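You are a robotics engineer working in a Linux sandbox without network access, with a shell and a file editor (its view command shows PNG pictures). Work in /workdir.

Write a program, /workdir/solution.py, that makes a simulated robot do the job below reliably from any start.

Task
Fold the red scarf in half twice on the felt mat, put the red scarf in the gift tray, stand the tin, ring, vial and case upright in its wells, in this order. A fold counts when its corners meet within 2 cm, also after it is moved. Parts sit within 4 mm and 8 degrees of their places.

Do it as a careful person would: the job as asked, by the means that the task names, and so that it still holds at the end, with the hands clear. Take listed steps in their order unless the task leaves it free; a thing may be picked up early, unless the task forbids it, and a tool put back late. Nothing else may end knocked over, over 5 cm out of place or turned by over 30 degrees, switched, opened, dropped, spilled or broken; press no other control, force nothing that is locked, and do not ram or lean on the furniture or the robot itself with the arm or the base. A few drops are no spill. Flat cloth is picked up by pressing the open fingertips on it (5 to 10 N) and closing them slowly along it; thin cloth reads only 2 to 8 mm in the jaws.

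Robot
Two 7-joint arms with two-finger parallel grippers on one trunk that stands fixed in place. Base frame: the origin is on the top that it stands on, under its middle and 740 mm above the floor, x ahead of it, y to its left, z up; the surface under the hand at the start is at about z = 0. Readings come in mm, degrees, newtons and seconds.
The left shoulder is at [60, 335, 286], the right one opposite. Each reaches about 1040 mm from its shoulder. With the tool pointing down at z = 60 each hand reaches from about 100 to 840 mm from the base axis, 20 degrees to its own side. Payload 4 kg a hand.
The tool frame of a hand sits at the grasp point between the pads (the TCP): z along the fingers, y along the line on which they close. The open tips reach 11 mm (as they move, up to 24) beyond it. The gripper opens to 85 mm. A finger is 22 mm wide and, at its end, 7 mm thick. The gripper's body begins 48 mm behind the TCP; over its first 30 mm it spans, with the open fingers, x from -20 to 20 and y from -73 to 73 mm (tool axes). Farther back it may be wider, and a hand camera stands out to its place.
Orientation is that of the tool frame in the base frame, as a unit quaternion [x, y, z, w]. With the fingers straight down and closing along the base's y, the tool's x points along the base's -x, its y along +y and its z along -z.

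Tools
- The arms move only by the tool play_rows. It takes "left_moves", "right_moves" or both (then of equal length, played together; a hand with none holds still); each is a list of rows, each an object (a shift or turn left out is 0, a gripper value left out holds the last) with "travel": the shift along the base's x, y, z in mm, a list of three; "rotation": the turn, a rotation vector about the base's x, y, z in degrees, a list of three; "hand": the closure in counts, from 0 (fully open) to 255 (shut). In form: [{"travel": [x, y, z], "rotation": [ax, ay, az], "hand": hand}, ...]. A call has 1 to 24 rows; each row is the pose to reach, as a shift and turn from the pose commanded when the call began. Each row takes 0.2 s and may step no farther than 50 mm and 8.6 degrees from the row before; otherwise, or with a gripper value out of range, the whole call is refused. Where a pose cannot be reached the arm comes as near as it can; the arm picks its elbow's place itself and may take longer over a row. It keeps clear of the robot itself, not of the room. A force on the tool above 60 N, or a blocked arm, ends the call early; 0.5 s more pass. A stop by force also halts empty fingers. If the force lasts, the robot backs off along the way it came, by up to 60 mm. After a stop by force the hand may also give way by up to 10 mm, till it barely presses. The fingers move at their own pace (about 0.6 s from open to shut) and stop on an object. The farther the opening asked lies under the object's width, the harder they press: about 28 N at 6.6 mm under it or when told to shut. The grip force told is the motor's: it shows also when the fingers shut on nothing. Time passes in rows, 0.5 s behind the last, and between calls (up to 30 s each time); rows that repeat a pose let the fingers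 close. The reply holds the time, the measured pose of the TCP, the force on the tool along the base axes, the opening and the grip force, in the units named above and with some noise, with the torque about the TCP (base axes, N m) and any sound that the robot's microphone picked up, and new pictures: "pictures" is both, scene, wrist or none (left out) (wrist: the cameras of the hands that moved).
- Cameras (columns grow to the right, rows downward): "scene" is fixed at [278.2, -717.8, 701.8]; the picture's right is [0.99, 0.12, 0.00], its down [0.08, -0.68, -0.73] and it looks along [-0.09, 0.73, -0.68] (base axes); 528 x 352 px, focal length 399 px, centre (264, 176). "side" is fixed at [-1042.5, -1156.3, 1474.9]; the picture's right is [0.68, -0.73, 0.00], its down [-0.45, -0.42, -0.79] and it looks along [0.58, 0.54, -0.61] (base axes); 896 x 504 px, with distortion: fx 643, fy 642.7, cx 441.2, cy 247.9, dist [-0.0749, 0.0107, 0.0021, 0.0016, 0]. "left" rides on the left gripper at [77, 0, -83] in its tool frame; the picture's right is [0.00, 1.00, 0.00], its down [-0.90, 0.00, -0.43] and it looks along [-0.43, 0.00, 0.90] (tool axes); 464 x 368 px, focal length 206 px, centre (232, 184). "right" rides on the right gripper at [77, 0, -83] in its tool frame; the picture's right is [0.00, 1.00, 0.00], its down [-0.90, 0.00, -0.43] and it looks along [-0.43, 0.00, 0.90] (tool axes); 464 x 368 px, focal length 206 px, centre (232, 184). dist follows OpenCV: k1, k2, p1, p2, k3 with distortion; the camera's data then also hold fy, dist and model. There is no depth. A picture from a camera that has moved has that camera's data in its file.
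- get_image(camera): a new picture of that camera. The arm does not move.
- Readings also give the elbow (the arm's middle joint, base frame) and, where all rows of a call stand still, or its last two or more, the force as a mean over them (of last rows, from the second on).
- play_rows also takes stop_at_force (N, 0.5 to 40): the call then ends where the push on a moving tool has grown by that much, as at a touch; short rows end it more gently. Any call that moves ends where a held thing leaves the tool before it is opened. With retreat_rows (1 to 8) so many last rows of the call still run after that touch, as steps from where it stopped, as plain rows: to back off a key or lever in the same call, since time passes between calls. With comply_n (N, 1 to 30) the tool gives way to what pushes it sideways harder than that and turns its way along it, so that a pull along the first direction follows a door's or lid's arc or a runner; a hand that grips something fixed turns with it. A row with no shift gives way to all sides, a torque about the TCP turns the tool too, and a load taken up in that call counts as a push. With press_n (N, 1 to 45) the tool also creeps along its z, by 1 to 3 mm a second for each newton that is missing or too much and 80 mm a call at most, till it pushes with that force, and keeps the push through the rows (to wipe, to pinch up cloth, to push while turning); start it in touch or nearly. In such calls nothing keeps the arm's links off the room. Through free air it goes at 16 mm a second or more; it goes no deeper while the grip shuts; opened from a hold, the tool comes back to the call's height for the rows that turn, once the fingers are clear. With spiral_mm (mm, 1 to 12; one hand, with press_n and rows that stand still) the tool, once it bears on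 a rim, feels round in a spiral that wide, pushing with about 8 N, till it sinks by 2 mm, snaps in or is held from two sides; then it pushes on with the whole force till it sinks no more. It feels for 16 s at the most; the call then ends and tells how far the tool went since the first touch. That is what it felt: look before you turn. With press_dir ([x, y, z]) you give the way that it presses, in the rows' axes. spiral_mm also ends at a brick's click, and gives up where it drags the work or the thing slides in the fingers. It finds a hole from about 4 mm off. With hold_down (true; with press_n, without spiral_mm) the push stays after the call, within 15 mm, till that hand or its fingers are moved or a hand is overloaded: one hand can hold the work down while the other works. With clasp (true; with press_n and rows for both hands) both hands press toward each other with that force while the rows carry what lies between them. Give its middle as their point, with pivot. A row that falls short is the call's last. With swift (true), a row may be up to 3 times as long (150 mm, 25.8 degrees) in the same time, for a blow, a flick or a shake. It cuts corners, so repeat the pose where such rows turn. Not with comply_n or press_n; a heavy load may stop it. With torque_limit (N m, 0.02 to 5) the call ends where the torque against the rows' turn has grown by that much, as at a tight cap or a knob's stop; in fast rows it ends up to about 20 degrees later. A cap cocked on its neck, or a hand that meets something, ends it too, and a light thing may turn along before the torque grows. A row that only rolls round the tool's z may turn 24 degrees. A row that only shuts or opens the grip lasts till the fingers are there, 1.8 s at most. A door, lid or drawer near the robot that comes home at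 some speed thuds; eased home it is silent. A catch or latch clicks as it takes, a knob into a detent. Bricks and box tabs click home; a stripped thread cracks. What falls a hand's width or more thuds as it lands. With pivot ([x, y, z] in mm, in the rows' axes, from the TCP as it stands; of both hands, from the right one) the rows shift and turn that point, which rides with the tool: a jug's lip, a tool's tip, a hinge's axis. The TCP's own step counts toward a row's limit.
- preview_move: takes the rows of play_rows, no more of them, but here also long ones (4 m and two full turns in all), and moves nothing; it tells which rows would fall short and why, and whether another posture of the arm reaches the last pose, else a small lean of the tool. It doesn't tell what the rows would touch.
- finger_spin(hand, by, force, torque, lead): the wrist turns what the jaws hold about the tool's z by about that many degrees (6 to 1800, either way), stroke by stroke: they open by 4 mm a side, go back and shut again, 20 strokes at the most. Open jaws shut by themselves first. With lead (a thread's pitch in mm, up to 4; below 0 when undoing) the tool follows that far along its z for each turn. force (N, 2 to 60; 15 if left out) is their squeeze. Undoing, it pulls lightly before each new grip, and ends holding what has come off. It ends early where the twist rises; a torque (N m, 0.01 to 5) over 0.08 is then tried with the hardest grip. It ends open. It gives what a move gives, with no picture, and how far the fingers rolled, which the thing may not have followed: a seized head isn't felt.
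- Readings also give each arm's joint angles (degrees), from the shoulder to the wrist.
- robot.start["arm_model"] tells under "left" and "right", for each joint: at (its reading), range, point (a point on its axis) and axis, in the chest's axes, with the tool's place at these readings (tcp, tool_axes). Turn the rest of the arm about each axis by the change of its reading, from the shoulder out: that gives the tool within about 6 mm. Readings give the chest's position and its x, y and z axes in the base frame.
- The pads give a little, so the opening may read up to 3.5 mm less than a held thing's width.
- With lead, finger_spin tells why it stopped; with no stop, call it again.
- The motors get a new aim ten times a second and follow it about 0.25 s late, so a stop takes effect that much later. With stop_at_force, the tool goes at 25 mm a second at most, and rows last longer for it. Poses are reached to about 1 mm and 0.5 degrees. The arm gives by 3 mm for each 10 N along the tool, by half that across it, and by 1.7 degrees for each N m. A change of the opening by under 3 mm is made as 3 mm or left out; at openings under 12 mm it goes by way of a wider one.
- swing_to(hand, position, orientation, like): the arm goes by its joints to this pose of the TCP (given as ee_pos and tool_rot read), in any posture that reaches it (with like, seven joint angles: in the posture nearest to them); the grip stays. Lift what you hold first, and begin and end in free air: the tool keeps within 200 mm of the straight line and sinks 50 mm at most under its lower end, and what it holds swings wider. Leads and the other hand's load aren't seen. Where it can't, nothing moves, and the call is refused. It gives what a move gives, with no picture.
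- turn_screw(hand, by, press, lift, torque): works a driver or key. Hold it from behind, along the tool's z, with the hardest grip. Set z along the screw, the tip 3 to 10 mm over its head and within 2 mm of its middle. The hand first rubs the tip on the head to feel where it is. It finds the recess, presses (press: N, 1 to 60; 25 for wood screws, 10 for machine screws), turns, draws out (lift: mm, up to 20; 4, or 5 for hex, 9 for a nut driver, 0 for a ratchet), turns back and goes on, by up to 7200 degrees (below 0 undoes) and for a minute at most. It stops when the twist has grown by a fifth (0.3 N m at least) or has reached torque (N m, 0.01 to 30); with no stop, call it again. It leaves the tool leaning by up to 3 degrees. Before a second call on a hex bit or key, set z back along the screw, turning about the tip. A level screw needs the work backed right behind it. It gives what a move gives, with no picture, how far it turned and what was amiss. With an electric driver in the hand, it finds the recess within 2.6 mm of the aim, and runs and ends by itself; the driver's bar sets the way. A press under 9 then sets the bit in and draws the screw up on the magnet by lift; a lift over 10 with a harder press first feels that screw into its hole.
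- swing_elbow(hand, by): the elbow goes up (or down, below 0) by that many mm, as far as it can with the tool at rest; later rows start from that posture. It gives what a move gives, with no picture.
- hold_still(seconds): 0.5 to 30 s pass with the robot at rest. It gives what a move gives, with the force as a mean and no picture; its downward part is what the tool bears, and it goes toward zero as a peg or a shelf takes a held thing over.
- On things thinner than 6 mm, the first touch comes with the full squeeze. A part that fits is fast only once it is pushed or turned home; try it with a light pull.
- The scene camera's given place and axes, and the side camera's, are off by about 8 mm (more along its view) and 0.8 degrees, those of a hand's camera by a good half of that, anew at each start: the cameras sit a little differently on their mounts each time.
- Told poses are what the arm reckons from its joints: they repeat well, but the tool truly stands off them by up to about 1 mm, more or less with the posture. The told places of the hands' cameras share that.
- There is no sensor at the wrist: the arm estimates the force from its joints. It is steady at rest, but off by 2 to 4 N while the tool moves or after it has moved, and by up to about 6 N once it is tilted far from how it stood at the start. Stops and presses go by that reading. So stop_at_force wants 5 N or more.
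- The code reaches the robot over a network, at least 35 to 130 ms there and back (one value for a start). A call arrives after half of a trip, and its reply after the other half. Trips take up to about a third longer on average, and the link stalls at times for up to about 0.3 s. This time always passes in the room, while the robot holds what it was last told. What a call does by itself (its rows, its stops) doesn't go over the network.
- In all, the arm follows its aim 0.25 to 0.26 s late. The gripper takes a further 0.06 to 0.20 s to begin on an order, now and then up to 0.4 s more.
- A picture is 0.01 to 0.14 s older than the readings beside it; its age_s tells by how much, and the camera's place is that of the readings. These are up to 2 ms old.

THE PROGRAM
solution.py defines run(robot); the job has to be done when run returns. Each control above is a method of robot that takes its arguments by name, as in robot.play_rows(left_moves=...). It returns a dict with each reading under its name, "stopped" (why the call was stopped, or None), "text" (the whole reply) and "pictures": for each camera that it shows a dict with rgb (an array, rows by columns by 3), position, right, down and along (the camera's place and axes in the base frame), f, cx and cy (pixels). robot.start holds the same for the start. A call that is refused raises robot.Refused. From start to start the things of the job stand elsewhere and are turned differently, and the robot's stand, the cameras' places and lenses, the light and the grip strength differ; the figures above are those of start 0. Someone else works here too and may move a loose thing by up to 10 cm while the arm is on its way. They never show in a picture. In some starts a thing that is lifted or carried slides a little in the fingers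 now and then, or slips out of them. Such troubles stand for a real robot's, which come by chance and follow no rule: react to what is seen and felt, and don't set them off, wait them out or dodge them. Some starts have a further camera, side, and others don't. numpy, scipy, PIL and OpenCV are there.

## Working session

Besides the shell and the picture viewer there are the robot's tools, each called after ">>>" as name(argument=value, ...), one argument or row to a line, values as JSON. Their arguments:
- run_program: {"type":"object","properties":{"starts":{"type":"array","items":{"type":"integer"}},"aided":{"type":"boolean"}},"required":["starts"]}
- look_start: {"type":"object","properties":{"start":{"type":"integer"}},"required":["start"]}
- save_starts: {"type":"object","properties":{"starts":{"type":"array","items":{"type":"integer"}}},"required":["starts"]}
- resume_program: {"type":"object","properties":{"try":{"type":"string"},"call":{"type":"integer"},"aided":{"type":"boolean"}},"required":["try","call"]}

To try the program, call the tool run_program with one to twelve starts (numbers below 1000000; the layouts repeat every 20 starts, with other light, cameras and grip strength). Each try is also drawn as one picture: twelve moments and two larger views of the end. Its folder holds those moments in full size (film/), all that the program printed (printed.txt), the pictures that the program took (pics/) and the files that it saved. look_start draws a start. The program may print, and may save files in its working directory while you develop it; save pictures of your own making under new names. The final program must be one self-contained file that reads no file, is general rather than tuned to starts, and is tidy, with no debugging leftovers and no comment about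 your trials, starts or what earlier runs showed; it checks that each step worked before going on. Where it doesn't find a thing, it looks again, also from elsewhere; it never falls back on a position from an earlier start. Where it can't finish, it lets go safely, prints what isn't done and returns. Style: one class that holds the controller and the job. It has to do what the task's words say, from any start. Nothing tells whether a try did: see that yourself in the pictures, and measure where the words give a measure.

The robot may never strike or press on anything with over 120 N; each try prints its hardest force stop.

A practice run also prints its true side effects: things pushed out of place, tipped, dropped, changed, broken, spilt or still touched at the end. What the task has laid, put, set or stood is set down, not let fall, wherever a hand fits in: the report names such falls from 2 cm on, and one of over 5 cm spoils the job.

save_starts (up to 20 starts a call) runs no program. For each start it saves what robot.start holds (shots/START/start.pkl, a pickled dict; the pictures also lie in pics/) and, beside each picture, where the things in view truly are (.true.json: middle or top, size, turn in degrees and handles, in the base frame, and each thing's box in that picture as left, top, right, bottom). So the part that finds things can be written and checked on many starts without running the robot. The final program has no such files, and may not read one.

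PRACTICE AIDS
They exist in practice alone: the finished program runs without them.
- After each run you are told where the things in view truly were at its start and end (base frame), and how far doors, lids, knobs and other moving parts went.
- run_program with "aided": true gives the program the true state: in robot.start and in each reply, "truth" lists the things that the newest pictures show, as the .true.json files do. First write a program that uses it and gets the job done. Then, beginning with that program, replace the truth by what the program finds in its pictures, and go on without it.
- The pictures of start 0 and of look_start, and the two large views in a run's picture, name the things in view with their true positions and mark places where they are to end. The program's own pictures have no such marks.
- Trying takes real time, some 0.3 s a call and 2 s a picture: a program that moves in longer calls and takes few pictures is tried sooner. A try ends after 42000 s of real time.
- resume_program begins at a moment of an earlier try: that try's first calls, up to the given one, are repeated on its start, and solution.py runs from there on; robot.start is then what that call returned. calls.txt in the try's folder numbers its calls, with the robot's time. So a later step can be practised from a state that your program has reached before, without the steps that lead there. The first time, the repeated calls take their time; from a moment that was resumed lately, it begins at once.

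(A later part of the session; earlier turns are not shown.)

```bash
cd /workdir; cat dev/p3_cloth.py
```

```text
    # ------------------------------------------------------------------ finding the work

    def survey(self):
        """Finds the scarf and the tray, and learns from the scarf's hem how each camera sits on its hand."""
        self.grip(SIDES, 0, 0)
        self.strength = {side: self.now[side + "_grip_force"] for side in SIDES}
        for side in SIDES:
            self.rise(side, 330.0)
        self.grip(SIDES, 85.0)
        for side, sign in SIDES.items():
            if not self.swing(side, *self.leaning(side, [380.0, sign * 270.0, 400.0], 180.0)):
                raise RuntimeError(f"the {side} hand cannot get over the table")
        views = {side: [self.look(side)] for side in SIDES}
        square = self.flat_scarf(views["left"] + views["right"])
        for side, point in (("left", (420, 100)), ("left", (420, 480)), ("right", (420, -100)), ("right", (420, -480))):
            if square is None:
                views[side] += filter(None, [self.view_from(side, point, 400.0, 180.0)])
                square = self.flat_scarf(views[side][-1:])
        if square is None:
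            raise RuntimeError("the flat scarf is not in sight")
        self.scarf = {side: square for side in SIDES}
        self.park("right")
        for side in SIDES:
            self.study_scarf(side, views[side])
            self.park(side)
        self.find_tray(self.mounted(views["right"][0], self.mount["right"]))

    def study_scarf(self, side, views):
        sign = SIDES[side]
        for _ in range(3):
            middle, angle = self.scarf[side][:2], self.scarf[side][2]
            for offset, z, yaw, reach in (((0, 0), 340, 180, 590), ((0, 150), 200, 180 + 90 * sign, 620),
                                          ((110, 160), 140, 180, 660), ((-90, 120), 220, 180 - 90 * sign, 620)):
                point = self.within(side, middle + self.turned([offset[0], sign * offset[1]], angle), 220, reach)
                views = views + list(filter(None, [self.view_from(side, point, z, yaw + angle)]))
            mount, square, error = self.calibrate(views, self.scarf[side])
            if error < 1.5 and len(views) > 2:
                self.mount[side], self.scarf[side] = mount, square
                return
            views, self.scarf[side] = [], square
        raise RuntimeError("the views of the scarf do not agree")

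    def find_tray(self, view=None):
        """Finds the insert from above, then measures its wells from two sides."""
        rough = view and self.find_insert(view)
        for point in ((380, -200), (330, -450), (250, -650), (520, -400)):
            if rough is None:
                view = self.view_from("right", point, 380.0, 180.0)
                rough = view and self.find_insert(view)
        if rough is None:
            raise RuntimeError("the gift tray is not in sight")
        self.insert = rough

    # ------------------------------------------------------------------ handling cloth

    def press(self, rows, force):
        self.rows(rows, press_n=force, press_dir=[0, 0, -1])

    def shut(self, sides):
        """Shuts the jaws on cloth. Jaws that stall on the mat are eased off it until they bite."""
        self.grip(sides, 0)
        for _ in range(4):
            sides = [side for side in sides if self.now[side + "_grip_force"] < 0.7 * self.strength[side]]
            if sides:
                self.rows({side: [{"travel": [0, 0, 2.0], "hand": 255}] * 4 for side in sides})

    def squeeze(self, sides, start, end, force, rows=1):
        """Changes the opening while the fingertips stay pressed on the mat."""
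        self.press({side: [{"hand": self.counts(w), "travel": [0, 0, self.tip(w) - self.tip(start)]}
                           for w in np.linspace(start, end, rows + 1)[1:]] for side in sides}, force)

    def ridge(self, side, outward):
        """How deep the hem is notched between the fingers, as it is where the cloth has risen between them."""
        view = self.look(side)
        along, out = np.meshgrid(np.arange(-36.0, 37.0), np.arange(-5.0, 40.0, 0.5), indexing="ij")
        points = self.pos(side)[:2] + self.turned(np.dstack([out, along]), outward)
        tones = self.sample(view["tones"], self.project(view, np.dstack([points, np.full(out.shape, MAT)])))
        hem, along = np.where((tones[..., 1] > 0.55) & (tones[..., 2] > -0.3), out, -5.0).max(1), along[:, 0]
        beside = np.abs(along) > 20
        return (np.polyval(np.polyfit(along[beside], hem[beside], 1), along) - hem)[np.abs(along) < 8].max()

    def pinch(self, spots, angle):
        """Presses the open fingertips on at each hand's spot by an edge and closes them on a ridge of cloth."""
        empty = list(spots)
        force = float(np.clip(1.45 * np.mean(list(self.strength.values())), 22, 42))    # more would slow the jaws
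        for attempt in range(4):
            landing = MAT + 1.3 + self.tip(SPAN)
            turn = {side: self.tool(angle + 180 + 90 * SIDES[side] + BIAS + 2 * attempt) for side in empty}
            if not self.move({side: [(np.r_[spots[side], landing + above], turn[side]) for above in (20, 0)]
                              for side in empty}, grip=SPAN):
                raise RuntimeError("the fingers cannot get down to the scarf")
            self.press({side: [{}] * 4 for side in empty}, force)
            self.squeeze(empty, SPAN, 15.0, force)
            self.press({side: [{}] * 3 for side in empty}, 8.0)
            risen = [side for side in empty if self.ridge(side, angle + 90 * SIDES[side]) > 2.3 or attempt > 1]
            flat = [side for side in empty if side not in risen]
            if risen:
                back = -(BIAS + 2 * attempt + COUNTER)
                self.rows({side: [{"travel": [0, 0, z], "rotation": [0, 0, back * share]} for z, share in
                                  zip((5, 5, 5, 5, 5, 5, 5, 1), (0, 0, 0.25, 0.5, 0.75, 1, 1, 1))] for side in risen})
                self.press({side: [{}] * 3 for side in risen}, 8.0)
                self.squeeze(risen, 15.0, 4.5, 8.0)
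                self.shut(risen)
            if flat:
                self.squeeze(flat, 15.0, SPAN, 6.0, rows=4)
            empty = flat + [side for side in risen if self.width(side) < 1.0]
            if not empty:
                return
            self.move({side: [self.pos(side) + 20 * UP] for side in empty})
        raise RuntimeError("the fingers get no hold of the scarf")

    def carry_cloth(self, paths, step):
        """Moves hands that hold cloth. A stop for a lost load counts only if the jaws are empty too."""
        rows = self.spaced(paths, step)
        for _ in range(4):
            arrived = self.follow(rows)
            if min(self.width(side) for side in paths) < 0.25:
                raise RuntimeError("the scarf slipped out of the fingers")
            if arrived:
                return
            side = next(iter(paths))
            passed = int(np.argmin([np.linalg.norm(row[side][0] - self.pos(side)) for row in rows]))
            rows = self.spaced({side: [row[side] for row in rows[passed:]] for side in paths}, 49.0)
        raise RuntimeError("the hands cannot carry the scarf on")

    def cloth_outline(self, view, z=MAT + 1):
        """The scarf's outline on the level z."""
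        contours = cv2.findContours(self.cloth(view), cv2.RETR_EXTERNAL, cv2.CHAIN_APPROX_NONE)[0]
        if not contours or len(contours[0]) < 40:
            raise RuntimeError("the scarf is not where it was laid")
        return self.ground(view, contours[0][:, 0].astype(float), z)

    def cloth_print(self, view):
        """Points of the white print on the scarf's top layer."""
        inside = cv2.erode(self.cloth(view), np.ones((7, 7), np.uint8)) > 0
        pixels = np.argwhere(inside & (view["tones"][..., 1] < 0.58))[:, ::-1]
        if len(pixels) < 40:
            raise RuntimeError("the scarf is not where it was laid")
        return self.ground(view, pixels.astype(float), MAT + 1)

    @staticmethod
    def corner(outline, signs):
        """Where the outermost edges meet at the corner that points along these signs of x and y."""
        points = outline * signs
        tip = points[points.sum(1).argmax()]
        return points[np.linalg.norm(points - tip, axis=1) < 25].max(0) * signs

    def fold_once(self):
        """Lifts the scarf by the middles of two opposite edges and lays it down halved. Both hands keep hold."""
        middle, angle = self.scarf["left"][:2], self.scarf["left"][2]
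        spots = {side: self.scarf[side][:2] + self.turned([0, sign * PINCH], self.scarf[side][2])
                 for side, sign in SIDES.items()}
        for side, sign in SIDES.items():
            if not self.travel(side, np.r_[spots[side], 130.0], self.tool(angle + 180 + 90 * sign)):
                raise RuntimeError("the scarf's edge is out of reach")
        self.pinch(spots, angle)

        def both(waypoints):
            """Poses of the hands for places of the crease's middle; they lean back, about the crease."""
            paths = {side: [] for side in SIDES}
            for point, z, lean in waypoints:
                turn = Rot.from_rotvec(np.r_[self.heading(angle - 90), 0] * np.radians(lean))
                for side, sign in SIDES.items():
                    place = np.r_[point + self.turned([0, sign * HALF], angle), z - 20] + 20 * turn.apply(UP)
                    paths[side].append((place, turn * self.tool(angle + 180 + 90 * sign)))
            return paths

        hang = middle + self.turned([612.0 - middle[0], np.clip(100.0 - middle[1], -25, 110)], angle)
        self.carry_cloth(both([(middle, 100, 0), (middle, 235, 5), (hang, 235, 20)]), 35.0)
        self.rows({side: [{}] * 5 for side in SIDES})
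        back = -self.heading(angle)
        self.carry_cloth(both([(hang + back * run, z, lean) for run, z, lean in
                               ((30, 222, 20), (55, 190, 20), (255, 50, 3), (280, 36, 0))]), 25.0)
        return hang + back * 280, angle

    def fold_again(self, crease, angle):
        """The left hand turns its end of the crease over onto the other one."""
        def at(x, y, z):
            return np.r_[crease + self.turned([x, y], angle), z]

        self.grip(["right"], 26.0)
        self.move({"right": [at(-5, -HALF, 110)]})
        half = self.turned(self.cloth_outline(self.view_over(at(150, -100, 240), angle)) - crease, -angle)
        if np.ptp(half[:, 0]) > 0.65 * SCARF:
            raise RuntimeError("the first fold has not come out")
        far, near = self.corner(half, (1, 1)), self.corner(half, (1, -1))
        shift = np.clip(self.flip_shift(far, near), -25, 25) + [SHORT, 0]
        self.travel("right", *self.leaning("right", at(110, -HALF - 300, 240), 180.0))
        path = []
        for bearing, elevation, radius, roll in FLIP:
            out, up = radius * self.heading(elevation)
            rot = (Rot.from_rotvec(np.r_[self.heading(bearing + angle), 0] * np.radians(roll))
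                   * self.tool(180.0 + angle + bearing - LEAD * self.heading(bearing)[0]))
            point = at(*(out * self.heading(bearing) + shift * (90 - bearing) / 180), MAT + 0.5 + up)
            path.append((point - 16 * rot.apply(UP), rot))
        self.carry_cloth({"left": path}, 25.0)
        for _ in range(3):      # a pull on the crease draws the top corner back and outward by the same amount
            border = self.cloth_print(self.view_over(at(160, -HALF - 60, 170), angle))
            ahead = np.mean(self.corner(self.turned(border - crease, -angle), (1, -1)) - near) - 4
            self.report_ahead(ahead)
            if ahead < 2.5:
                break
            self.carry_cloth({"left": [self.pos("left") - np.r_[min(ahead, 14) * self.heading(angle), 0]]}, 4.0)
        self.rows({"left": [{"hand": self.counts(12), "travel": [*self.turned([-5, 0], angle), 0]}] * 2})
        self.move({"left": [self.pos("left") + 12 * UP]}, step=6.0)     # opening wide down here would push the top layer
        self.grip(["left"], 22.0)
        self.move({"left": [self.pos("left") + 60 * UP]}, step=20.0)

    def view_over(self, pos, angle):
        view = self.view_from("right", self.within("right", pos[:2], 250, 660), pos[2], 180.0 + angle)
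        if view is None:
            raise RuntimeError("the right hand cannot get over the scarf to look at it")
        return view

    def flip_shift(self, far, near):
        """How far the arc's end is shifted so that the far corners come down on the near ones."""
        ahead, aside = near[0] - far[0] + 12, far[1] + near[1]
        return 0.8 * ahead, 0.8 * (aside - ahead)

    def crease_ends(self, crease, angle):
        """The two ends of the edge where the first crease lies doubled: by the open side, and by the second crease."""
        self.rise("left", 130.0)
        self.travel("left", *self.leaning("left", np.r_[crease + self.turned([30, 150], angle), 200.0], 90.0 + angle))
        self.rise("right", 130.0)
        view = self.view_over(np.r_[crease + self.turned([50, -110], angle), 160.0], angle)
        x, y = self.turned(self.cloth_outline(view), -angle).T
        if max(np.ptp(x), np.ptp(y)) > 0.62 * SCARF:
            raise RuntimeError("the second fold has not come out")
        edge = y[x < x.min() + 55]
        return {side: self.turned([x[np.abs(y - place) < 20].min() + 3, place], angle)
                for side, place in (("right", edge.min() + 15), ("left", edge.max() - 32))}

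    def gather(self, ends, angle, depth):
        """At each end, one fingertip pins the layers so far in from the edge and the other pushes the edge up to it."""
        def jaws(side, width, above=0.0):
            place = ends[side] + self.turned([depth, 0], angle) - self.heading(angle + ASKEW[side]) * width / 2
            return np.r_[place, MAT + 2.5 + above + lean[side] / 6] - self.tip(width) * turn(side).apply(UP)

        def turn(side):
            return scrape * self.tool(90.0 + angle + ASKEW[side], -SIDES[side] * lean[side])

        scrape = Rot.from_rotvec(np.r_[self.heading(angle - 90), 0] * np.radians(2))        # the outer finger is lower
        lean, span = dict(APART), depth + 14
        while lean["left"] < 40 and self.strain("left", jaws("left", span), turn("left")) > 9:
            lean["left"] += 1
        aside = {side: np.r_[self.turned([0, 40 * SIDES[side]], angle), 0] for side in ends}
        if not (all(self.travel(side, jaws(side, span, 100) + aside[side], turn(side), grip=span) for side in ends)
                and self.move({side: [jaws(side, span, z) for z in (50, 20, 1)] for side in ends}, step=20.0)):
            raise RuntimeError("the hands cannot get at the scarf's crease")
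        self.press({side: [{}] * 4 for side in ends}, 8.0)
        self.press({side: [{"hand": self.counts(w), "travel": (jaws(side, w) - jaws(side, span)).tolist()}
                           for w in np.linspace(span, 7, 8)[1:]] for side in ends}, 8.0)
        self.shut(list(ends))

    def fingertips(self, side):
        return self.pos(side) + self.tip(0) * self.ori(side).apply(UP)

    def take_edge(self, crease, angle):
        """Both hands take the folded scarf by its creased edge and raise it. Gives the edge's middle and bearing."""
        for depth in (48.0, 56.0, 64.0):
            ends = self.crease_ends(crease, angle)
            self.gather(ends, angle, depth)
            left, right = (self.fingertips(side)[:2] for side in SIDES)
            middle, bearing = (left + right) / 2, self.bearing(left - right) % 360
            self.held = np.linalg.norm(left - right) + 2
            raised = middle + 16 * self.heading(angle)
            if (self.move(self.abreast([(raised, 60, bearing, 0)]), step=20.0)
                    and min(map(self.width, SIDES)) > 0.8 and self.left_behind(angle) < 0.04):
                return raised, bearing
            self.move(self.abreast([(middle, 12, bearing, 0)]), step=20.0)
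            self.release(angle)
        raise RuntimeError("the fingers do not get all layers of the scarf")

    def left_behind(self, angle):
        """The share of the mat behind the right hand's raised edge that is still covered with cloth."""
        view = self.look("right")
        places = self.fingertips("right")[:2] + self.turned(np.mgrid[-50:-14:2, -14:28:2].reshape(2, -1).T, angle)
        tones = self.sample(view["tones"], self.project(view, np.c_[places, np.full(len(places), MAT)]))
        return np.mean((tones[:, 1] > 0.65) & (tones[:, 2] > -0.25))

    def abreast(self, stations):
        """Paths of the hands that hold an edge, for stations of its middle, height, bearing and roll.

        The hands lean apart, and farther where their reach asks.
        """
        paths = {side: [] for side in SIDES}
        for middle, z, bearing, roll in stations:
            along, across = np.r_[self.heading(bearing), 0], np.r_[self.heading(bearing - 90), 0]
            for side, most in (("left", 41), ("right", 33)):
                out = SIDES[side] * along
                tip = np.r_[middle, z] + out * self.held / 2
                tilts, rolls = np.radians(np.mgrid[APART[side]:most, -40:41].reshape(2, -1, 1))
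                backs = np.sin(tilts) * out + np.cos(tilts) * (np.sin(rolls) * across + np.cos(rolls) * UP)
                wrists = tip + (WRIST + self.tip(0)) * backs
                reach = np.linalg.norm(wrists - self.shoulder[side], axis=1)
                room = np.min([np.linalg.norm((wrists - post)[:, :2], axis=1)
                               for post in (self.chest, *self.shoulder.values())], 0)
                cramp = np.max([NEAR - reach, reach - FAR, 200 - room, 0 * reach], 0)
                best = np.argmin(cramp + ((rolls - np.radians(roll)) ** 2 + tilts ** 2)[:, 0] * 30)
                rot = (Rot.from_rotvec(along * rolls[best]) * Rot.from_rotvec(-SIDES[side] * across * tilts[best])
                       * self.tool(bearing))
                paths[side].append((tip - self.tip(0) * rot.apply(UP), rot))
        return paths

    def release(self, angle):
        """Lets go of the edge. The fingers that lie on the scarf stay where they are, and the outer ones open."""
        back = np.r_[-self.heading(angle), 0]
        self.rows({side: [{"hand": self.counts(w), "travel": (back * w / 2).tolist()} for w in (12, 22, 32)]
                   for side in SIDES})
        self.move({side: [self.pos(side) + 25 * UP, self.pos(side) + 70 * UP - 5 * back] for side in SIDES}, step=12.0)

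    def stow_scarf(self, crease, angle):
        """Carries the scarf over, hanging by its creased edge, and draws it into the bay with the hems trailing."""
        middle, bearing = self.take_edge(crease, angle)
        start = middle + 20 * self.heading(angle)
        self.carry_cloth(self.abreast([(start, 120, bearing, 0), (start, LAY[0][1], bearing, 0)]), 25.0)
        ahead, square = self.heading(self.insert[5]), 90.0 + self.insert[5]
        bay = self.insert[:2] + self.turned([0, BAY - 1], self.insert[5])
        way = bay + LAY[0][0] * ahead - start
        self.carry_cloth(self.abreast([(start + way * f, LAY[0][1], bearing + (square - bearing) * f, 0)
                                       for f in np.linspace(0, 1, 9)[1:]]), 30.0)
        self.rows({side: [{}] * 4 for side in SIDES})
        self.carry_cloth(self.abreast([(bay + run * ahead, z, square, roll) for run, z, roll in LAY[1:]]), 18.0)
        self.release(self.insert[5])
        self.rise("left", 150.0)
        self.park("left")
        outline = self.in_tray_frame(self.cloth_outline(self.view_over(np.r_[bay, 220.0], 0.0), 8.0))
        self.report_bay(*outline.T)
        if np.abs(outline - [0, BAY]).max() > 118:
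            raise RuntimeError("the scarf does not lie inside the tray's bay")
        self.pat(self.insert[:2] + self.turned(self.corner(outline, (1, -1)) + [-24, 20], self.insert[5]))

    def pat(self, place):
        """Presses the scarf's open corner down, where the hems may have curled up."""
        _, rot = self.leaning("right", np.r_[place, MAT + self.tip(14)], 90.0 + self.insert[5])
        inward = self.turned([-1, 1], self.insert[5])
        path = [(np.r_[place + run * inward, z] - self.tip(14) * rot.apply(UP), rot)
                for run, z in ((10, 70), (10, 34), (0, 14), (0, 8))]
        if self.travel("right", *path[0], grip=14.0) and self.move({"right": path[1:]}, step=12.0):
            self.press({"right": [{}] * 8}, 6.0)
        self.move({"right": [self.pos("right") + 60 * UP]}, step=15.0)

    def report_bay(self, x, y):
        pass

    def report_ahead(self, x):
        pass
```

```bash
cd /workdir; cat dev/p4_parts.py
```

```text
    # ------------------------------------------------------------------ handling the parts

    def well(self, name):
        return self.insert[:2] + self.turned([PARTS[name][2], 0], self.insert[5])

    def study_wells(self):
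        """Measures the insert from two sides and notes which parts stand in their wells. Gives the views."""
        for _ in range(3):
            self.rise("right", 130.0)
            above = self.within("right", self.insert[:2] + self.turned([10, 0], self.insert[5]), 240, 640)
            views = [self.view_from("right", above, 130.0, yaw + self.insert[5]) for yaw in (270, 180)]
            if all(views):
                pose, support = self.fit(views, "insert", self.snap(views[0], "insert", self.insert, 12)[0])
                if support > 0.45:
                    self.insert = pose
                    seated = [name for name in PARTS if name in self.handled and self.seated(name, views)]
                    self.done = [step for step in self.done if step not in PARTS] + seated
                    return views
            self.find_tray()
        raise RuntimeError("the wells cannot be made out")

    def seated(self, name, views):
        """Whether a part stands on the floor of its well."""
        home = np.r_[self.well(name), WELL_FLOOR, 0, 0, self.insert[5]]
        pose, support = self.fit(views, name, home, free=(0, 1, 2), reaches=(4, 3, 2))
        self.report(name, home, pose, support)
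        return support > 0.6 and np.linalg.norm(pose[:2] - home[:2]) < 3.5 and pose[2] < WELL_FLOOR + HIGH[name]

    def report(self, *args):
        pass

    def search(self, name, mistaken):
        """Looks at the table round the tray, from one place after the other, until the part seems to show."""
        def fresh(place):
            return all(np.linalg.norm(place - other) > 25 for other in mistaken)

        self.rise("right", 200.0)
        best = LIKELY
        for offset in ((120, -70), (-60, -110), (260, -110), (60, 90), (-200, -80), (330, 60)):
            point = self.within("right", self.insert[:2] + self.turned(offset, self.insert[5]), 320, 600)
            view = np.linalg.norm(point) > 230 and self.view_from(
                "right", point, 330.0, 180.0 + self.bearing(point - self.shoulder["right"][:2]))
            if not view:
                continue
            for other in PARTS:
                if other not in self.done:
                    pose, support = self.find_part(view, other, 0.0, fresh)
                    if support > (best if other == name else SURE[other] + 0.1):
                        self.loose[other], best = pose, support if other == name else best
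            if best > SURE[name] + 0.1:
                break
        return name in self.loose

    def holding(self, name, foot, yaw, tilt):
        """The pose of the hand that holds a part with its foot here: the fingers leave its lowest 10 mm free."""
        rot = self.tool(yaw, tilt)
        c, s = self.heading(abs(tilt))
        return foot + (10.5 + 11 * s + 8 * c) * UP - (self.tip(PARTS[name][0]) - 8) * rot.apply(UP), rot

    def others(self, name):
        """Place, radius and top of the other parts, as far as they are known."""
        feet = {**self.loose, **{other: np.r_[self.well(other), WELL_FLOOR] for other in PARTS if other in self.done}}
        return [(foot[:2], PARTS[other][0] * (0.7 if other == "case" else 0.5), foot[2] + PARTS[other][1])
                for other, foot in feet.items() if other != name]

    def crowding(self, name, pos, rot):
        """How near the open hand comes to the other parts, the tray and the robot's own posts; 0 when clear."""
        half = PARTS[name][0] / 2 + OPEN_BY / 2 + 4
        balls = np.array([[x, s * half, 14, 5] for x in (-7, 7) for s in (-1, 1)]
                         + [[0, s * 55, -62, 24] for s in (-1, 1)] + [[84, s * 12, -86, 16] for s in (-1, 1)], float)
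        spots = pos + rot.apply(balls[:, :3])
        posts = self.others(name) + [(self.shoulder["right"][:2], 55, 400), (self.chest[:2], 60, 900)]
        gaps = [np.maximum(np.linalg.norm(spots[:, :2] - place, axis=1) - radius, spots[:, 2] - top)
                for place, radius, top in posts]
        x, y = self.turned(spots[:, :2] - self.insert[:2], -self.insert[5]).T
        wall = np.abs(np.maximum(np.abs(x) - 107, np.abs(y - 107) - 148)) - 2
        gaps.append(np.maximum(wall, spots[:, 2] - 30))
        return float(np.clip(10 + balls[:, 3] - np.min(gaps, 0), 0, None).sum())

    def goal(self, name, pose):
        """Where a part goes: into its well, or first back to the table if it has come to rest elsewhere in the tray."""
        return self.origin if pose[2] > 0 else np.r_[self.well(name), WELL_FLOOR]

    def plan(self, name, pose):
        """Yaw at the part, yaw at its goal and the tilt kept between them, so that the part stays upright."""
        def awkward(foot, yaw, tilt):
            pos, rot = self.holding(name, foot, yaw, tilt)
            twist = (yaw - self.bearing(self.wrist("right", pos, rot))) % 360
            return 10 * (self.strain("right", pos, rot) + max(0, abs(twist - 180) - 160))

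        seat, plans = self.goal(name, pose), []
        for tilt in range(0, 37, 3):
            drop = min((self.insert[5] + a for a in (180, 0)), key=lambda yaw: awkward(seat, yaw, tilt))
            for yaw in (pose[5] + np.arange(0, 360, 90) if name == "case" else np.arange(0, 360, 15)):
                if all(abs((yaw - other + 180) % 360 - 180) > 20 for other in self.blocked[name]):
                    cost = (tilt + awkward(seat, drop, tilt) + awkward(pose[:3], yaw, tilt)
                            + 3 * self.crowding(name, *self.holding(name, pose[:3], yaw, tilt))
                            + 6 * abs(self.heading(yaw - self.insert[5])[0]) + 0.01 * abs(yaw % 360 - 200))
                    plans.append((cost, yaw, drop, tilt))
        if not plans:
            raise RuntimeError(f"the hand cannot get at the {name}")
        return min(plans)[1:]

    def approach(self, name):
        """Comes down over a part, look by look, following it if it is moved. Gives the grasp that fits, or None."""
        mistaken, plan, planned, level = [], None, None, 0
        for _ in range(24):
            if name not in self.loose and not self.search(name, mistaken):
                return None
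            pose = self.loose[name]
            if plan is None or np.linalg.norm(pose[:2] - planned[:2]) > 8:
                plan, planned, level = self.plan(name, pose), pose, 0
            yaw, drop, tilt = plan
            yaw += (pose[5] - planned[5] + 45) % 90 - 45
            pos, rot = self.holding(name, pose[:3], yaw, tilt)
            if level == len(HOVERS):
                return pose, yaw, drop, tilt
            self.rise("right", pos[2] + HOVERS[level])
            if not self.travel("right", pos + HOVERS[level] * UP, rot, grip=PARTS[name][0] + OPEN_BY):
                self.blocked[name].append(yaw)
                plan = None
                continue
            seen, support = self.find_part(self.look("right"), name, pose[2],
                                           lambda place: np.linalg.norm(place - pose[:2]) < 130)
            self.report(name, pose, seen, support)
            if support < SURE[name] - 0.15 * (pose[2] > 0):
                if level == 0:
                    mistaken.append(pose[:2])
                del self.loose[name]
                plan, self.blocked[name] = None, []
                continue
            self.loose[name] = seen
            level += np.linalg.norm(seen[:2] - pose[:2]) < (8 if level == 0 else 2.5)
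        return None

    def holds(self, name):
        return abs(self.width("right") - PARTS[name][0] + 1.5) < 3.5 and self.now["right_grip_force"] > 3

    def in_hand(self, name, foot, turn):
        """Measures how far the held part has slid down. Gives its foot in the tool's frame; None if gone or askew."""
        view, rot = self.look("right"), self.ori("right")
        if not self.holds(name):
            return None
        expected = np.r_[self.pos("right") + rot.apply(foot), 0, 0, self.bearing(rot.apply([0, 1, 0])) + turn]
        pose, support = max((self.fit([view], name, expected - [0, 0, slid, 0, 0, 0], free=(2,))
                             for slid in (0, 4, 8, 12)), key=lambda found: found[1])
        self.report(name, expected, pose, support)
        return rot.inv().apply(pose[:3] - self.pos("right")) if support > 0.3 else None

    def set_down(self):
        """Lowers the hand until what it holds, or a finger, bears on something, and lets go."""
        if self.now["right_grip_force"] > 1.5 and self.width("right") > 10:
            self.move({"right": [np.r_[self.pos("right")[:2], 22.0]]}, step=4.0, stop_at_force=6.0)
        self.grip(["right"], self.width("right") + 7)
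        self.move({"right": [self.pos("right") + 30 * UP]}, step=10.0)

    def pick(self, name, pose, yaw, tilt):
        """Grips a part and lifts it. Gives its foot in the tool's frame, or None."""
        width = PARTS[name][0]
        pos, rot = self.holding(name, pose[:3], yaw, tilt)
        self.move({"right": [(pos + (HOVERS[-1] - 4) * UP, rot)]})
        if not self.move({"right": [(pos, rot)]}, step=6.0, stop_at_force=8.0):
            self.blocked[name].append(yaw)
        else:
            self.grip(["right"], width - 1.3 - 112 / self.strength["right"])     # about 18 N: the case is brittle
            if self.holds(name):
                foot = self.ori("right").inv().apply(pose[:3] - self.pos("right")) * (1, 0, 1)
                self.move({"right": [pos + CARRY * UP]}, step=12.0)
                held = self.in_hand(name, foot, 0.0)
                if held is not None and np.linalg.norm(held - foot) < 4:
                    return foot
                self.set_down()
        self.grip(["right"], width + OPEN_BY)
        return None

    def carry(self, name, foot, place, rot):
        """Takes the held part over a place, as low as the things on its way allow. Tells whether it arrives."""
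        way = np.array([pos[:2] for pos, _ in self.orbit("right", np.r_[place, CARRY] - rot.apply(foot), rot, 20.0)])
        tops = [top for at, radius, top in self.others(name)
                if np.linalg.norm(way - at, axis=1).min() < radius + 0.7 * PARTS[name][0] + 20]
        tops += [height for other, (_, height, _) in PARTS.items() if other not in (name, *self.done, *self.loose)]
        goal = np.r_[place, max([CARRY] + [top + 12 for top in tops])] - rot.apply(foot)
        self.rise("right", goal[2])
        return self.move({"right": self.orbit("right", goal, rot, 20.0)}) and self.holds(name)

    def seat(self, name, foot, rot):
        """Sets the part that is held over its well into it, and lets go."""
        def hand(z):
            return np.r_[self.well(name), z] - rot.apply(foot), rot

        self.move({"right": [hand(INSERT_TOP + 20)]}, step=12.0)
        held = self.in_hand(name, foot, 0.0)
        if held is not None and np.linalg.norm(held - foot) > 3:
            foot = held
        if self.holds(name):
            self.move({"right": [hand(INSERT_TOP + 6)]}, step=12.0)
            self.move({"right": [hand(WELL_FLOOR - 1.5)]}, step=2.0, stop_at_force=6.0)
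        if self.holds(name) and self.pos("right")[2] > hand(WELL_FLOOR + 2.5)[0][2]:
            self.rows({"right": [{}] * 3}, press_n=10.0, press_dir=[0, 0, -1], spiral_mm=4.0)
        clear = np.r_[self.turned([0, max(0.0, PARTS[name][0] - 32) / 9], self.insert[5]), 0.5]     # of the tray's wall
        self.rows({"right": [{"hand": self.counts(PARTS[name][0] + 5), "travel": clear.tolist()}] * 3})
        self.move({"right": [self.pos("right") + 36 * UP]}, step=9.0)

    def stand(self, name, views):
        """One try at standing a part in its well."""
        if name in self.handled:
            pose, support = max((self.find_part(view, name, INSERT_TOP - 2, lambda place: True) for view in views),
                                key=lambda found: found[1])
            if support > SURE[name] - 0.15:
                self.loose[name] = pose
        grasp = self.approach(name)
        if grasp is None:
            raise RuntimeError(f"the {name} is not in sight")
        pose, yaw, drop, tilt = grasp
        foot = self.pick(name, pose, yaw, tilt)
        if foot is None:
            return
        goal, rot = self.goal(name, pose), self.tool(drop, tilt)
        self.handled.add(name)
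        self.blocked[name] = []
        del self.loose[name]
        if pose[2] == 0:
            self.origin = pose[:3]
        if self.carry(name, foot, goal[:2], rot) and pose[2] == 0:
            self.seat(name, foot, rot)
        else:
            self.loose[name] = np.r_[(self.pos("right") + self.ori("right").apply(foot))[:2], 0, 0, 0, drop]
            self.set_down()

    def stand_parts(self):
        for _ in range(14):
            views = self.study_wells()
            waiting = [name for name in PARTS if name not in self.done]
            if not waiting:
                return
            self.stand(waiting[0], views)
        raise RuntimeError("the parts do not stay in their wells")

    # ------------------------------------------------------------------ the job

    def let_go(self):
        """Sets down whatever a hand still holds, opens the jaws and lifts the hands."""
        for side in SIDES:
            try:
                if self.now[side + "_grip_force"] > 5 and self.width(side) > 0.25:
                    self.move({side: [np.r_[self.pos(side)[:2], 30.0]]}, step=10.0, stop_at_force=8.0)
                self.grip([side], min(85.0, self.width(side) + 25))
                self.rise(side, 200.0)
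            except self.robot.Refused as refusal:
                print(f"The {side} hand could not be cleared: {refusal}")

    def work(self):
        try:
            self.survey()
            crease, angle = self.fold_once()
            self.done.append("first fold")
            self.fold_again(crease, angle)
            self.done.append("second fold")
            self.stow_scarf(crease, angle)
            self.done.append("scarf in the tray")
            self.stand_parts()
            self.rise("right", 220.0)
            print("The scarf lies folded in the tray and the four parts stand in their wells.")
        except (RuntimeError, self.robot.Refused) as trouble:
            self.let_go()
            missing = [step for step in ("first fold", "second fold", "scarf in the tray", *PARTS)
                       if step not in self.done]
            print(f"Stopped: {trouble}. Not done: {', '.join(missing)}.")


def run(robot):
    Job(robot).work()
```

```bash
cd /workdir; cat dev/p2_vision.py; cat dev/wrap.py; cat dev/full_wrapper.py; cat dev/final.py
```

```text
    # ------------------------------------------------------------------ pictures

    @staticmethod
    def develop(picture):
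        """A view: the picture's tones and the camera as the arm tells it."""
        rgb = np.asarray(picture["rgb"], np.float32)
        logs = np.log(cv2.GaussianBlur(rgb, (0, 0), 0.6) + 6)
        return {"tones": np.dstack([logs.mean(2), logs[..., 0] - logs[..., 1], logs[..., 2] - logs[..., 1]]),
                "redness": rgb[..., 0] - rgb[..., 1],
                "told": (np.array(picture["position"], float),
                         np.array([picture[k] for k in ("right", "down", "along")], float).T),
                "f": picture["f"], "centre": np.array([picture["cx"], picture["cy"]]) - 0.5}

    @staticmethod
    def mounted(view, mount):
        """The view with its camera corrected by a shift and a turn on its mount."""
        eye, axes = view["told"]
        return dict(view, eye=eye + axes @ mount[:3], axes=axes @ Rot.from_rotvec(np.radians(mount[3:])).as_matrix())

    def look(self, side):
        view = self.develop(self.rows({side: [{}]}, pictures="wrist")["pictures"][side])
        if side not in self.cast:
            self.learn_cast(side, view)
        view["tones"] -= self.cast.get(side, 0.0)
        return self.mounted(view, self.mount[side])

    def learn_cast(self, side, view):
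        """Takes the colour cast of a camera and the light from the felt round the scarf, once that shows."""
        scarf = self.cloth(view)
        felt = cv2.dilate(scarf, np.ones((25, 25), np.uint8)) > cv2.dilate(scarf, np.ones((9, 9), np.uint8))
        if scarf.sum() > 3000:
            self.cast[side] = (np.median(view["tones"][felt], 0) - FELT) * (RED + BLUE)

    @staticmethod
    def project(view, points):
        local = (points - view["eye"]) @ view["axes"]
        return view["f"] * local[..., :2] / np.maximum(local[..., 2:], 1e-3) + view["centre"]

    @staticmethod
    def ground(view, pixels, z):
        """Where the rays through these pixels meet the level z; rays that do not go down end far away."""
        rays = np.c_[(pixels - view["centre"]) / view["f"], np.ones(len(pixels))] @ view["axes"].T
        return view["eye"][:2] + rays[:, :2] * (z - view["eye"][2]) / np.minimum(rays[:, 2:], -1e-3)

    @staticmethod
    def sample(image, pixels):
        """Values between the pixels; NaN outside the picture."""
        if image.ndim == 3:
            return np.stack([Job.sample(image[..., k], pixels) for k in range(3)], -1)
        return map_coordinates(image, [pixels[..., 1], pixels[..., 0]], order=1, cval=np.nan)

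    @staticmethod
    def heading(angle):
        return np.array([np.cos(np.radians(angle)), np.sin(np.radians(angle))])

    @staticmethod
    def bearing(vector):
        return float(np.degrees(np.arctan2(vector[1], vector[0])))

    @staticmethod
    def turned(vectors, angle):
        c, s = Job.heading(angle)
        return np.asarray(vectors, float) @ np.array([[c, s], [-s, c]])

    # ------------------------------------------------------------------ seeing the scarf

    @staticmethod
    def cloth(view):
        """Mask of the largest red patch, with the dots of its pattern filled."""
        tones = view["tones"]
        red = ((tones[..., 1] > 0.65) & (tones[..., 2] > -0.25)).astype(np.uint8)
        red = cv2.morphologyEx(red, cv2.MORPH_CLOSE, np.ones((9, 9), np.uint8))
        patches = cv2.findContours(red, cv2.RETR_EXTERNAL, cv2.CHAIN_APPROX_NONE)[0]
        mask = np.zeros_like(red)
        if patches:
            cv2.drawContours(mask, [max(patches, key=cv2.contourArea)], 0, 1, -1)
        return mask

    def hem(self, view):
        """Pixels, to a fraction, at which the scarf borders on the mat."""
        contours = cv2.findContours(self.cloth(view), cv2.RETR_EXTERNAL, cv2.CHAIN_APPROX_NONE)[0]
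        if not contours or len(contours[0]) < 40:
            return np.empty((0, 2))
        border = contours[0][:, 0].astype(float)
        along = np.roll(border, -4, 0) - np.roll(border, 4, 0)
        outward = np.c_[-along[:, 1], along[:, 0]] / np.maximum(np.linalg.norm(along, axis=1), 1e-6)[:, None]
        probes = border[:, None] + np.arange(-3, 3.01, 0.5)[:, None] * outward[:, None]
        redness, tones = self.sample(view["redness"], probes), self.sample(view["tones"], probes)
        inner, outer = redness[:, :3].max(1), redness[:, -1]
        on_mat = ((tones[:, -1, 0] > tones[:, 0, 0] - 0.35) & (tones[:, -1, 1] < 0.25) & (tones[:, -1, 2] > -0.35)
                  & (inner - outer > 20))
        share = np.clip((redness - outer[:, None]) / np.maximum(inner - outer, 1)[:, None], 0, 1)
        return (border + (0.5 * share[:, 3:].sum(1) - 1.75)[:, None] * outward)[on_mat]

    def flat_scarf(self, views):
        """Rough middle and angle of the flat scarf, or None unless all of it shows."""
        points = np.vstack([self.ground(v, self.hem(v), MAT) for v in views]).astype(np.float32)
        if len(points) < 100:
            return None
        middle, size, angle = cv2.minAreaRect(points)
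        if np.abs(np.array(size) - SCARF).max() > 30:
            return None
        return np.r_[middle, (angle + 45) % 90 - 45]

    def calibrate(self, views, square):
        """Finds the camera's mount and the scarf's square that agree best with its hem in all views."""
        hems = [self.hem(v)[::2] for v in views]

        def misfit(x):
            points = np.vstack([self.ground(self.mounted(v, x[:6]), h, MAT) for v, h in zip(views, hems)])
            return np.r_[np.abs(self.turned(points - x[6:8], -x[8])).max(1) - x[9] / 2, x[:3] / 5, x[3:6] / 0.5]

        rough = least_squares(misfit, np.r_[np.zeros(6), square, SCARF], loss="soft_l1", f_scale=5)
        fine = least_squares(misfit, rough.x, loss="cauchy", f_scale=0.6)
        errors = np.split(np.abs(fine.fun[:-6]), np.cumsum([len(h) for h in hems])[:-1])
        return fine.x[:6], fine.x[6:9], max(np.percentile(e, 70) for e in errors if len(e))

    # ------------------------------------------------------------------ seeing rigid things
    # A thing is drawn as edge points: place, direction, and the mix of tones that rises by 1 to the right of it.

    @staticmethod
    def arc(radius, z, rise, middle=(0.0, 0.0), toward=0.0, span=360.0, count=32):
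        angles = np.radians(toward + ((np.arange(count) + 0.5) / count - 0.5) * span)
        c, s = np.cos(angles), np.sin(angles)
        return np.c_[middle[0] + radius * c, middle[1] + radius * s, np.full(count, z), -s, c, np.zeros(count),
                     np.tile(rise, (count, 1))]

    @staticmethod
    def stroke(start, end, rise, count=8):
        start, span = np.array(start, float), np.subtract(end, start)
        return np.c_[start + np.linspace(0.14, 0.86, count)[:, None] * span,
                     np.tile(np.r_[span / np.linalg.norm(span), rise], (count, 1))]

    def flanks(self, radius, height, toward, rise):
        """The two sides of an upright cylinder that is seen from this bearing; the tones rise inward."""
        flank = radius * self.heading(toward + 90)
        return np.vstack([self.stroke(np.r_[flank, height], np.r_[flank, 0], rise, 6),
                          self.stroke(np.r_[-flank, 0], np.r_[-flank, height], rise, 6)])

    def square(self, side, z, rises, middle=(0.0, 0.0)):
        corners = [np.r_[self.heading(90 * k - 45) * side / 2 ** 0.5 + middle, z] for k in range(5)]
        return np.vstack([self.stroke(a, b, rise, 10) for a, b, rise in zip(corners, corners[1:], rises)])

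    def drawing(self, name, eye):
        """The edges of a thing, in its own frame, that a camera at eye sees."""
        if name == "tin":
            return np.vstack([self.arc(24.1, 25.0, -BLUE / 0.13 - LIGHT / 0.3), self.arc(20.5, 25.0, -RED / 0.08)])
        near = self.bearing(eye)
        if name == "ring":
            return np.vstack([self.arc(10.55, 26.3, LIGHT / 0.3, count=24), self.flanks(16.2, 25, near, (RED - BLUE) / 0.1),
                              self.arc(15.2, 1.0, (BLUE - RED) / 0.15, toward=near, span=170, count=12),
                              self.arc(16.2, 25.0, (BLUE - RED) / 0.08, toward=near + 180, span=170, count=6)])
        if name == "vial":
            return np.vstack([self.arc(8.6, 31.3, (-RED - 0.2 * LIGHT) / 0.2, toward=near, span=130, count=16),
                              self.arc(9.85, 41.4, -LIGHT / 0.15, toward=near, span=170, count=12),
                              self.flanks(11.1, 30, near, -(RED + 0.2 * LIGHT) / 0.15)])
        if name == "case":
            walls = [eye[:2] @ self.heading(90 * k) > 22 + 0.05 * eye[2] for k in range(4)]
            return self.square(44.0, 29.0, [-LIGHT / 0.3 if shows else (RED - BLUE) / 0.35 for shows in walls])
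        edges = [self.stroke((106, 41.4, INSERT_TOP), (-106, 41.4, INSERT_TOP), (LIGHT - RED) / 0.3, 24)]
        for part, (width, _, place) in PARTS.items():
            if part in self.done:
                seat = np.r_[place, 0, WELL_FLOOR, np.zeros(6)]
                edges.append(self.drawing(part, eye - seat[:3]) + seat)
            elif part in self.handled:
                continue
            elif part == "case":
                edges.append(self.square(width + 2, INSERT_TOP, [LIGHT / 0.12] * 4, (place, 0)))
            else:
                edges.append(self.arc(width / 2 + 1, INSERT_TOP, LIGHT / 0.12, (place, 0)))
        return np.vstack(edges)

    @staticmethod
    def attitude(pose):
        return Rot.from_euler("zyx", pose[:2:-1], degrees=True)

    def seen_edges(self, view, name, pose):
        return self.drawing(name, self.attitude(pose).inv().apply(view["eye"] - pose[:3]))

    def imaged(self, view, edges, pose):
        """Pixels of the edge points of a thing at this pose, and the normals there."""
        turn = self.attitude(pose).as_matrix().T
        points = edges[:, :3] @ turn + pose[:3]
        pixels = self.project(view, points)
        along = self.project(view, points + 0.5 * edges[:, 3:6] @ turn) - pixels
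        return pixels, np.c_[-along[:, 1], along[:, 0]] / np.maximum(np.linalg.norm(along, axis=1), 1e-9)[:, None]

    def contrast(self, view, edges, pixels, normals):
        step = self.sample(view["tones"], pixels + normals) - self.sample(view["tones"], pixels - normals)
        return np.nan_to_num((step * edges[:, 6:]).sum(-1))

    def snap(self, view, name, pose, reach):
        """Slides a thing's drawing over the picture by up to reach pixels; gives the best pose and its support."""
        edges = self.seen_edges(view, name, pose)
        pixels, normals = self.imaged(view, edges, pose)
        grid = np.arange(-reach, reach + 0.1, max(1.0, reach / 8))
        shifts = np.stack(np.meshgrid(grid, grid), -1).reshape(-1, 2)
        support = np.clip(self.contrast(view, edges, pixels + shifts[:, None], normals), -1, 1).mean(1)
        level = pose[2] + edges[:, 2].mean()
        anchor = self.project(view, np.r_[pose[:2], level])
        place = self.ground(view, anchor + shifts[[support.argmax()]], level)[0]
        return np.r_[place, pose[2:]], support.max()

    def fit(self, views, name, pose, free=None, reaches=(4, 2)):
        """Draws a thing onto the nearest edges in the views; gives its pose and the share of it that shows."""
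        pose = np.array(pose, float)
        free = list(free or ((0, 1, 5) if name in ("case", "insert") else (0, 1)))
        for reach in reaches:
            matches = []
            for view in views:
                edges = self.seen_edges(view, name, pose)
                pixels, normals = self.imaged(view, edges, pose)
                steps = np.arange(-reach - 0.5, reach + 0.51, 0.5)
                rise = self.contrast(view, edges, pixels + steps[:, None, None] * normals, normals)
                best = (rise * np.exp(-0.5 * (steps[:, None] / reach) ** 2))[1:-1].argmax(0) + 1
                before, peak, after = (rise[best + k, np.arange(len(best))] for k in (-1, 0, 1))
                nudge = np.clip(0.25 * (after - before) / np.maximum(2 * peak - before - after, 1e-6), -0.5, 0.5)
                matches.append((view, edges, pixels + (steps[best] + nudge)[:, None] * normals, normals,
                                np.sqrt(np.clip(peak, 0, 1))))

            def misfit(change, start=pose, matches=matches):
                trial = start.copy()
                trial[free] += change
                return np.concatenate([((self.imaged(v, e, trial)[0] - found) * n).sum(1) * weight
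                                       for v, e, found, n, weight in matches] + [change / 100])

            pose[free] += least_squares(misfit, np.zeros(len(free)), loss="cauchy", f_scale=reach / 5).x
        rises = [self.contrast(v, e, *self.imaged(v, e, pose)) for v, e, *_ in matches]
        return pose, float(np.clip(np.concatenate(rises), -1, 1).mean())

    def find_insert(self, view):
        """Pose of the purple insert, its y toward the tray's bay, or None."""
        tones = view["tones"]
        purple = ((tones[..., 1] > 0.17) & (tones[..., 1] < 0.55) & (tones[..., 2] > 0.11)).astype(np.uint8)
        purple = cv2.morphologyEx(purple, cv2.MORPH_OPEN, np.ones((3, 3), np.uint8))
        for patch in cv2.findContours(purple, cv2.RETR_EXTERNAL, cv2.CHAIN_APPROX_NONE)[0]:
            points = self.ground(view, patch[:, 0].astype(float), INSERT_TOP).astype(np.float32)
            middle, size, angle = cv2.minAreaRect(points)
            if 180 < max(size) < 230 and 50 < min(size) < 100:
                angle += 90 * (size[1] > size[0])
                starts = [self.snap(view, "insert", np.r_[middle, 0, 0, 0, (a + 180) % 360 - 180], 8)[0]
                          for a in (angle, angle + 180)]
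                pose, support = max((self.fit([view], "insert", p) for p in starts), key=lambda found: found[1])
                if support > 0.35:
                    return pose
        return None

    def in_tray_frame(self, points):
        return self.turned(points[..., :2] - self.insert[:2], -self.insert[5])

    def could_stand(self, place, z):
        """Whether a part could stand here: raised in the tray, else round it and clear of the robot's posts."""
        x, y = self.in_tray_frame(place)
        if z > 0:
            return abs(x) < 104 and -40 < y < 250
        return (abs(x) < 450 and -300 < y < 260 and not (abs(x) < 115 and -50 < y < 262)
                and min(np.linalg.norm(place - post[:2]) for post in (self.chest, self.shoulder["right"])) > 60)

    def blobs(self, view, name, level):
        """Places, on this level, of the patches that have a part's colour and size; the clearest first."""
        tone, size, _, reds, blues = CUES[name]
        size *= view["f"] / (view["eye"][2] - level)
        cue = (view["tones"] @ tone).astype(np.float32)
        peaks = cv2.GaussianBlur(cue, (0, 0), 0.5 * size) - cv2.GaussianBlur(cue, (0, 0), 1.2 * size)
        _, red, blue = cv2.split(cv2.GaussianBlur(view["tones"], (0, 0), 1.0))
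        tinted = (reds[0] < red) & (red < reds[1]) & (blues[0] < blue) & (blue < blues[1])
        rows, columns = np.nonzero((peaks == maximum_filter(peaks, 7)) & (peaks > 0.02) & tinted)
        return self.ground(view, np.c_[columns, rows][np.argsort(-peaks[rows, columns])].astype(float), level)

    def find_part(self, view, name, z, allowed):
        """Pose and support of the likeliest upright part with its foot at z, at the places that are allowed."""
        level = z + CUES[name][2]
        reach = round(12 * view["f"] / (view["eye"][2] - level))
        yaws = range(0, 90, 10) if name == "case" else (0,)
        places = [place for place in self.blobs(view, name, level) if self.could_stand(place, z) and allowed(place)]
        starts = [self.snap(view, name, np.r_[place, z, 0, 0, yaw], reach)
                  for place in places[:36 // len(yaws)] for yaw in yaws]
        fits = [self.fit([view], name, pose) for pose, _ in sorted(starts, key=lambda start: -start[1])[:3]]
        return max(fits, key=lambda found: found[1], default=(None, 0.0))
"""Logging subclass for practice runs; the truth is only written down, never used."""
import os,time,pickle,sys,traceback,numpy as np
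from PIL import Image
import core
from core import *
_f=open('log.txt','w')
def log(*a): _f.write(' '.join(str(x) for x in a)+'\n'); _f.flush()
import re
START=int((re.findall(r'start(\d+)',os.getcwd()) or [0])[-1])
def ri(v): return str(np.round(np.array(v,float)).astype(int).tolist()).replace(' ','')
def r1(v): return str(np.round(np.array(v,float),1).tolist()).replace(' ','')
NAMES=dict(tin='hair pin tin',ring='wooden scarf ring',vial='glitter vial',case='brooch case')
SKIP={'call','rows','follow','move','press','grip','travel','round_shoulder','swing','rise','view_from','view_over','look','carry_cloth','carry','<listcomp>','<dictcomp>','<genexpr>'}
class W(Job):
    n=0
    def __init__(s,robot):
        super().__init__(robot); s.truth={}; s.note(robot.start); s.last={}
    def note(s,o):
        for x in o.get('truth',[]) or []: s.truth[x['name']+('_top' if 'top' in x else '')]=dict(x,n=s.n)
    def tag(s):
        f=sys._getframe(2)
        while f.f_code.co_name in SKIP: f=f.f_back
        return f.f_code.co_name
    def call(s,name,**k):
        t=time.time(); s.n+=1; tag=s.tag()
        try: o=super().call(name,**k)
        except s.robot.Refused as e:
            log(f'[{s.n} {tag} {name}] REFUSED',e); raise
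        line=f"[{s.n} {tag} {name.replace('play_rows','')}] r{time.time()-t:.0f} t={o.get('clock')}"
        for h in SIDES:
            if h+'_moves' in k or k.get('hand')==h: line+=f" {h[0]}{r1(o[h+'_ee_pos'])} F{ri(o[h+'_contact_force'])} w{o[h+'_width']} g{o[h+'_grip_force']:.0f} q{ri(o[h+'_joint angles'])}"
        s.note(o)
        for x in o.get('truth',[]) or []:
            if x['name']=='red scarf': d=f" S{ri(x['own_corners'])} top{x['top_z']:.0f} op{x['lies_open']}"
            elif x['name'] in NAMES.values() or (x['name']=='gift tray' and 'centre' in x): d=f" {x['name'].split()[-1]}{ri(x['centre'])}y{x['yaw']:.0f}t{x['tilt']:.0f}"
            else: continue
            if s.last.get(x['name'])!=d: line+=d; s.last[x['name']]=d
        log(line,*[l for l in o['text'].split('\n') if not l.startswith(('clock','left_','right_','chest','left joints allow','right joints allow','left mean','right mean','picture'))])
        for cam,p in (o.get('pictures') or {}).items():
            f=f'v{s.n:03d}_{tag}_{cam}'; Image.fromarray(np.asarray(p['rgb'],np.uint8)).save(f+'.png')
            pickle.dump({**{a:b for a,b in p.items() if a!='rgb'},'ee':o.get(cam+'_ee_pos'),'rot':o.get(cam+'_tool_rot'),'w':o.get(cam+'_width'),'truth':s.truth,'mount':s.mount.get(cam),'cast':s.cast.get(cam),'insert':s.insert,'done':list(s.done),'handled':set(s.handled)},open(f+'.pkl','wb'))
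        return o
    def corners(s): return np.array(s.truth['red scarf']['own_corners']) if 'red scarf' in s.truth else None
    def spread(s,name,ref=None):
        C=s.corners()
        if C is None: return
        t=s.truth['red scarf']; D=max(np.linalg.norm(C[i]-C[j]) for i in range(4) for j in range(i))
        log('R',name,ri(C[:,:2]-(C[:,:2].mean(0) if ref is None else ref)),'z',ri(C[:,2]),'max',round(D),'top',round(t['top_z']),'op',t['lies_open'])
    def study_scarf(s,side,views):
        super().study_scarf(side,views); log('R scarf',side,r1(s.scarf[side]),'mount',r1(s.mount[side]))
    def ridge(s,h,o):
        r=super().ridge(h,o); log('R ridge',h,round(r,1),s.width(h)); return r
    def pinch(s,spots,*a):
        log('R var',s.strength['left'],s.strength['right']); super().pinch(spots,*a); log('R pinch',[s.width(h) for h in spots],'g',[s.now[h+'_grip_force'] for h in spots])
    def crease_ends(s,*a):
        r=super().crease_ends(*a); s.spread('flip '+ri(r['left']-r['right'])); return r
    def pat(s,*a):
        s.spread('laid'); super().pat(*a); s.look('right')
    def left_behind(s,*a):
        r=super().left_behind(*a); s.spread(f'lifted {r:.2f} w{s.width("left")},{s.width("right")}'); return r
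    def report_ahead(s,x): s.spread(f'ahead {x:.0f}')
    def report_bay(s,x,y): log('R bay',ri([x.min(),x.max(),y.min()-BAY,y.max()-BAY]))
    def cloth_only(s):
        try:
            s.survey(); O,a=s.fold_once(); s.fold_again(O,a); s.stow_scarf(O,a)
        except (RuntimeError,s.robot.Refused) as e: s.let_go(); print(e)
    def fold_once(s):
        O,a=super().fold_once(); C=s.corners()
        if C is not None: log('R lay1',ri(C[:,0]-O[0]),'d',ri((C[0]-C[3])[:2]),ri((C[1]-C[2])[:2]))
        return O,a
    def flip_shift(s,far,near,*a):
        r=super().flip_shift(far,near,*a); log('R seen',r1(far),r1(near),'shift',r1(r)); return r
    def stow_scarf(s,*a):
        try: super().stow_scarf(*a)
        finally: s.spread('tray')
    def study_wells(s):
        v=super().study_wells(); tr=s.truth.get('gift tray'); out=[]
        for name in PARTS:
            t=s.truth.get(NAMES[name])
            if t and tr and name in s.handled: out.append(f"{name}{'+' if name in s.done else '-'}{ri(np.array(t['centre'])-np.r_[tr['centre'][:2]+s.turned([PARTS[name][2],-107],tr['yaw']+90),8+PARTS[name][1]/2])}t{t['tilt']:.0f}")
        log('R wells',r1(s.insert[[0,1,5]]),*out); return v
    def plan(s,name,*a):
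        r=super().plan(name,*a); log('R plan',name,ri(a[0][:2]),ri(r)); return r
    def report(s,name,expected,pose,support):
        t=s.truth.get(NAMES[name])
        log('R',sys._getframe(1).f_code.co_name,name,'seen',r1((pose-expected)[:3]) if pose is not None else None,round(support,2),*(['true',r1(np.array(t['centre'])-[0,0,PARTS[name][1]/2]-expected[:3]),'tilt',t['tilt']] if t else []))
    def let_go(s):
        log('R FAIL',traceback.format_exc().strip().split('\n')[-1]); super().let_go()
    def parts_only(s):
        try:
            s.survey(); s.stand_parts()
            s.rise('right',220.)
        except (RuntimeError,s.robot.Refused) as e: s.let_go(); print(e)
import sys; sys.path.insert(0,'/workdir/dev')
from wrap import *
def run(robot): W(robot).work()
"""Builds solution.py from core.py without the logging hooks."""
import re
s=open('/workdir/dev/core.py').read()
s=re.sub(r'    def report\w*\(self[^\n]*\n        pass\n\n?','',s)
s=re.sub(r' *self\.report\w*\([^\n]*\n','',s)
s=re.sub(r'\n\n\n+(    [^ ])',r'\n\n\1',s)
assert 'report(' not in s and 'report_' not in s
open('/workdir/solution.py','w').write(s); compile(s,'solution.py','exec')
print(len(s.split('\n')),'lines; long:',[i+1 for i,l in enumerate(s.split('\n')) if len(l)>120])
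```

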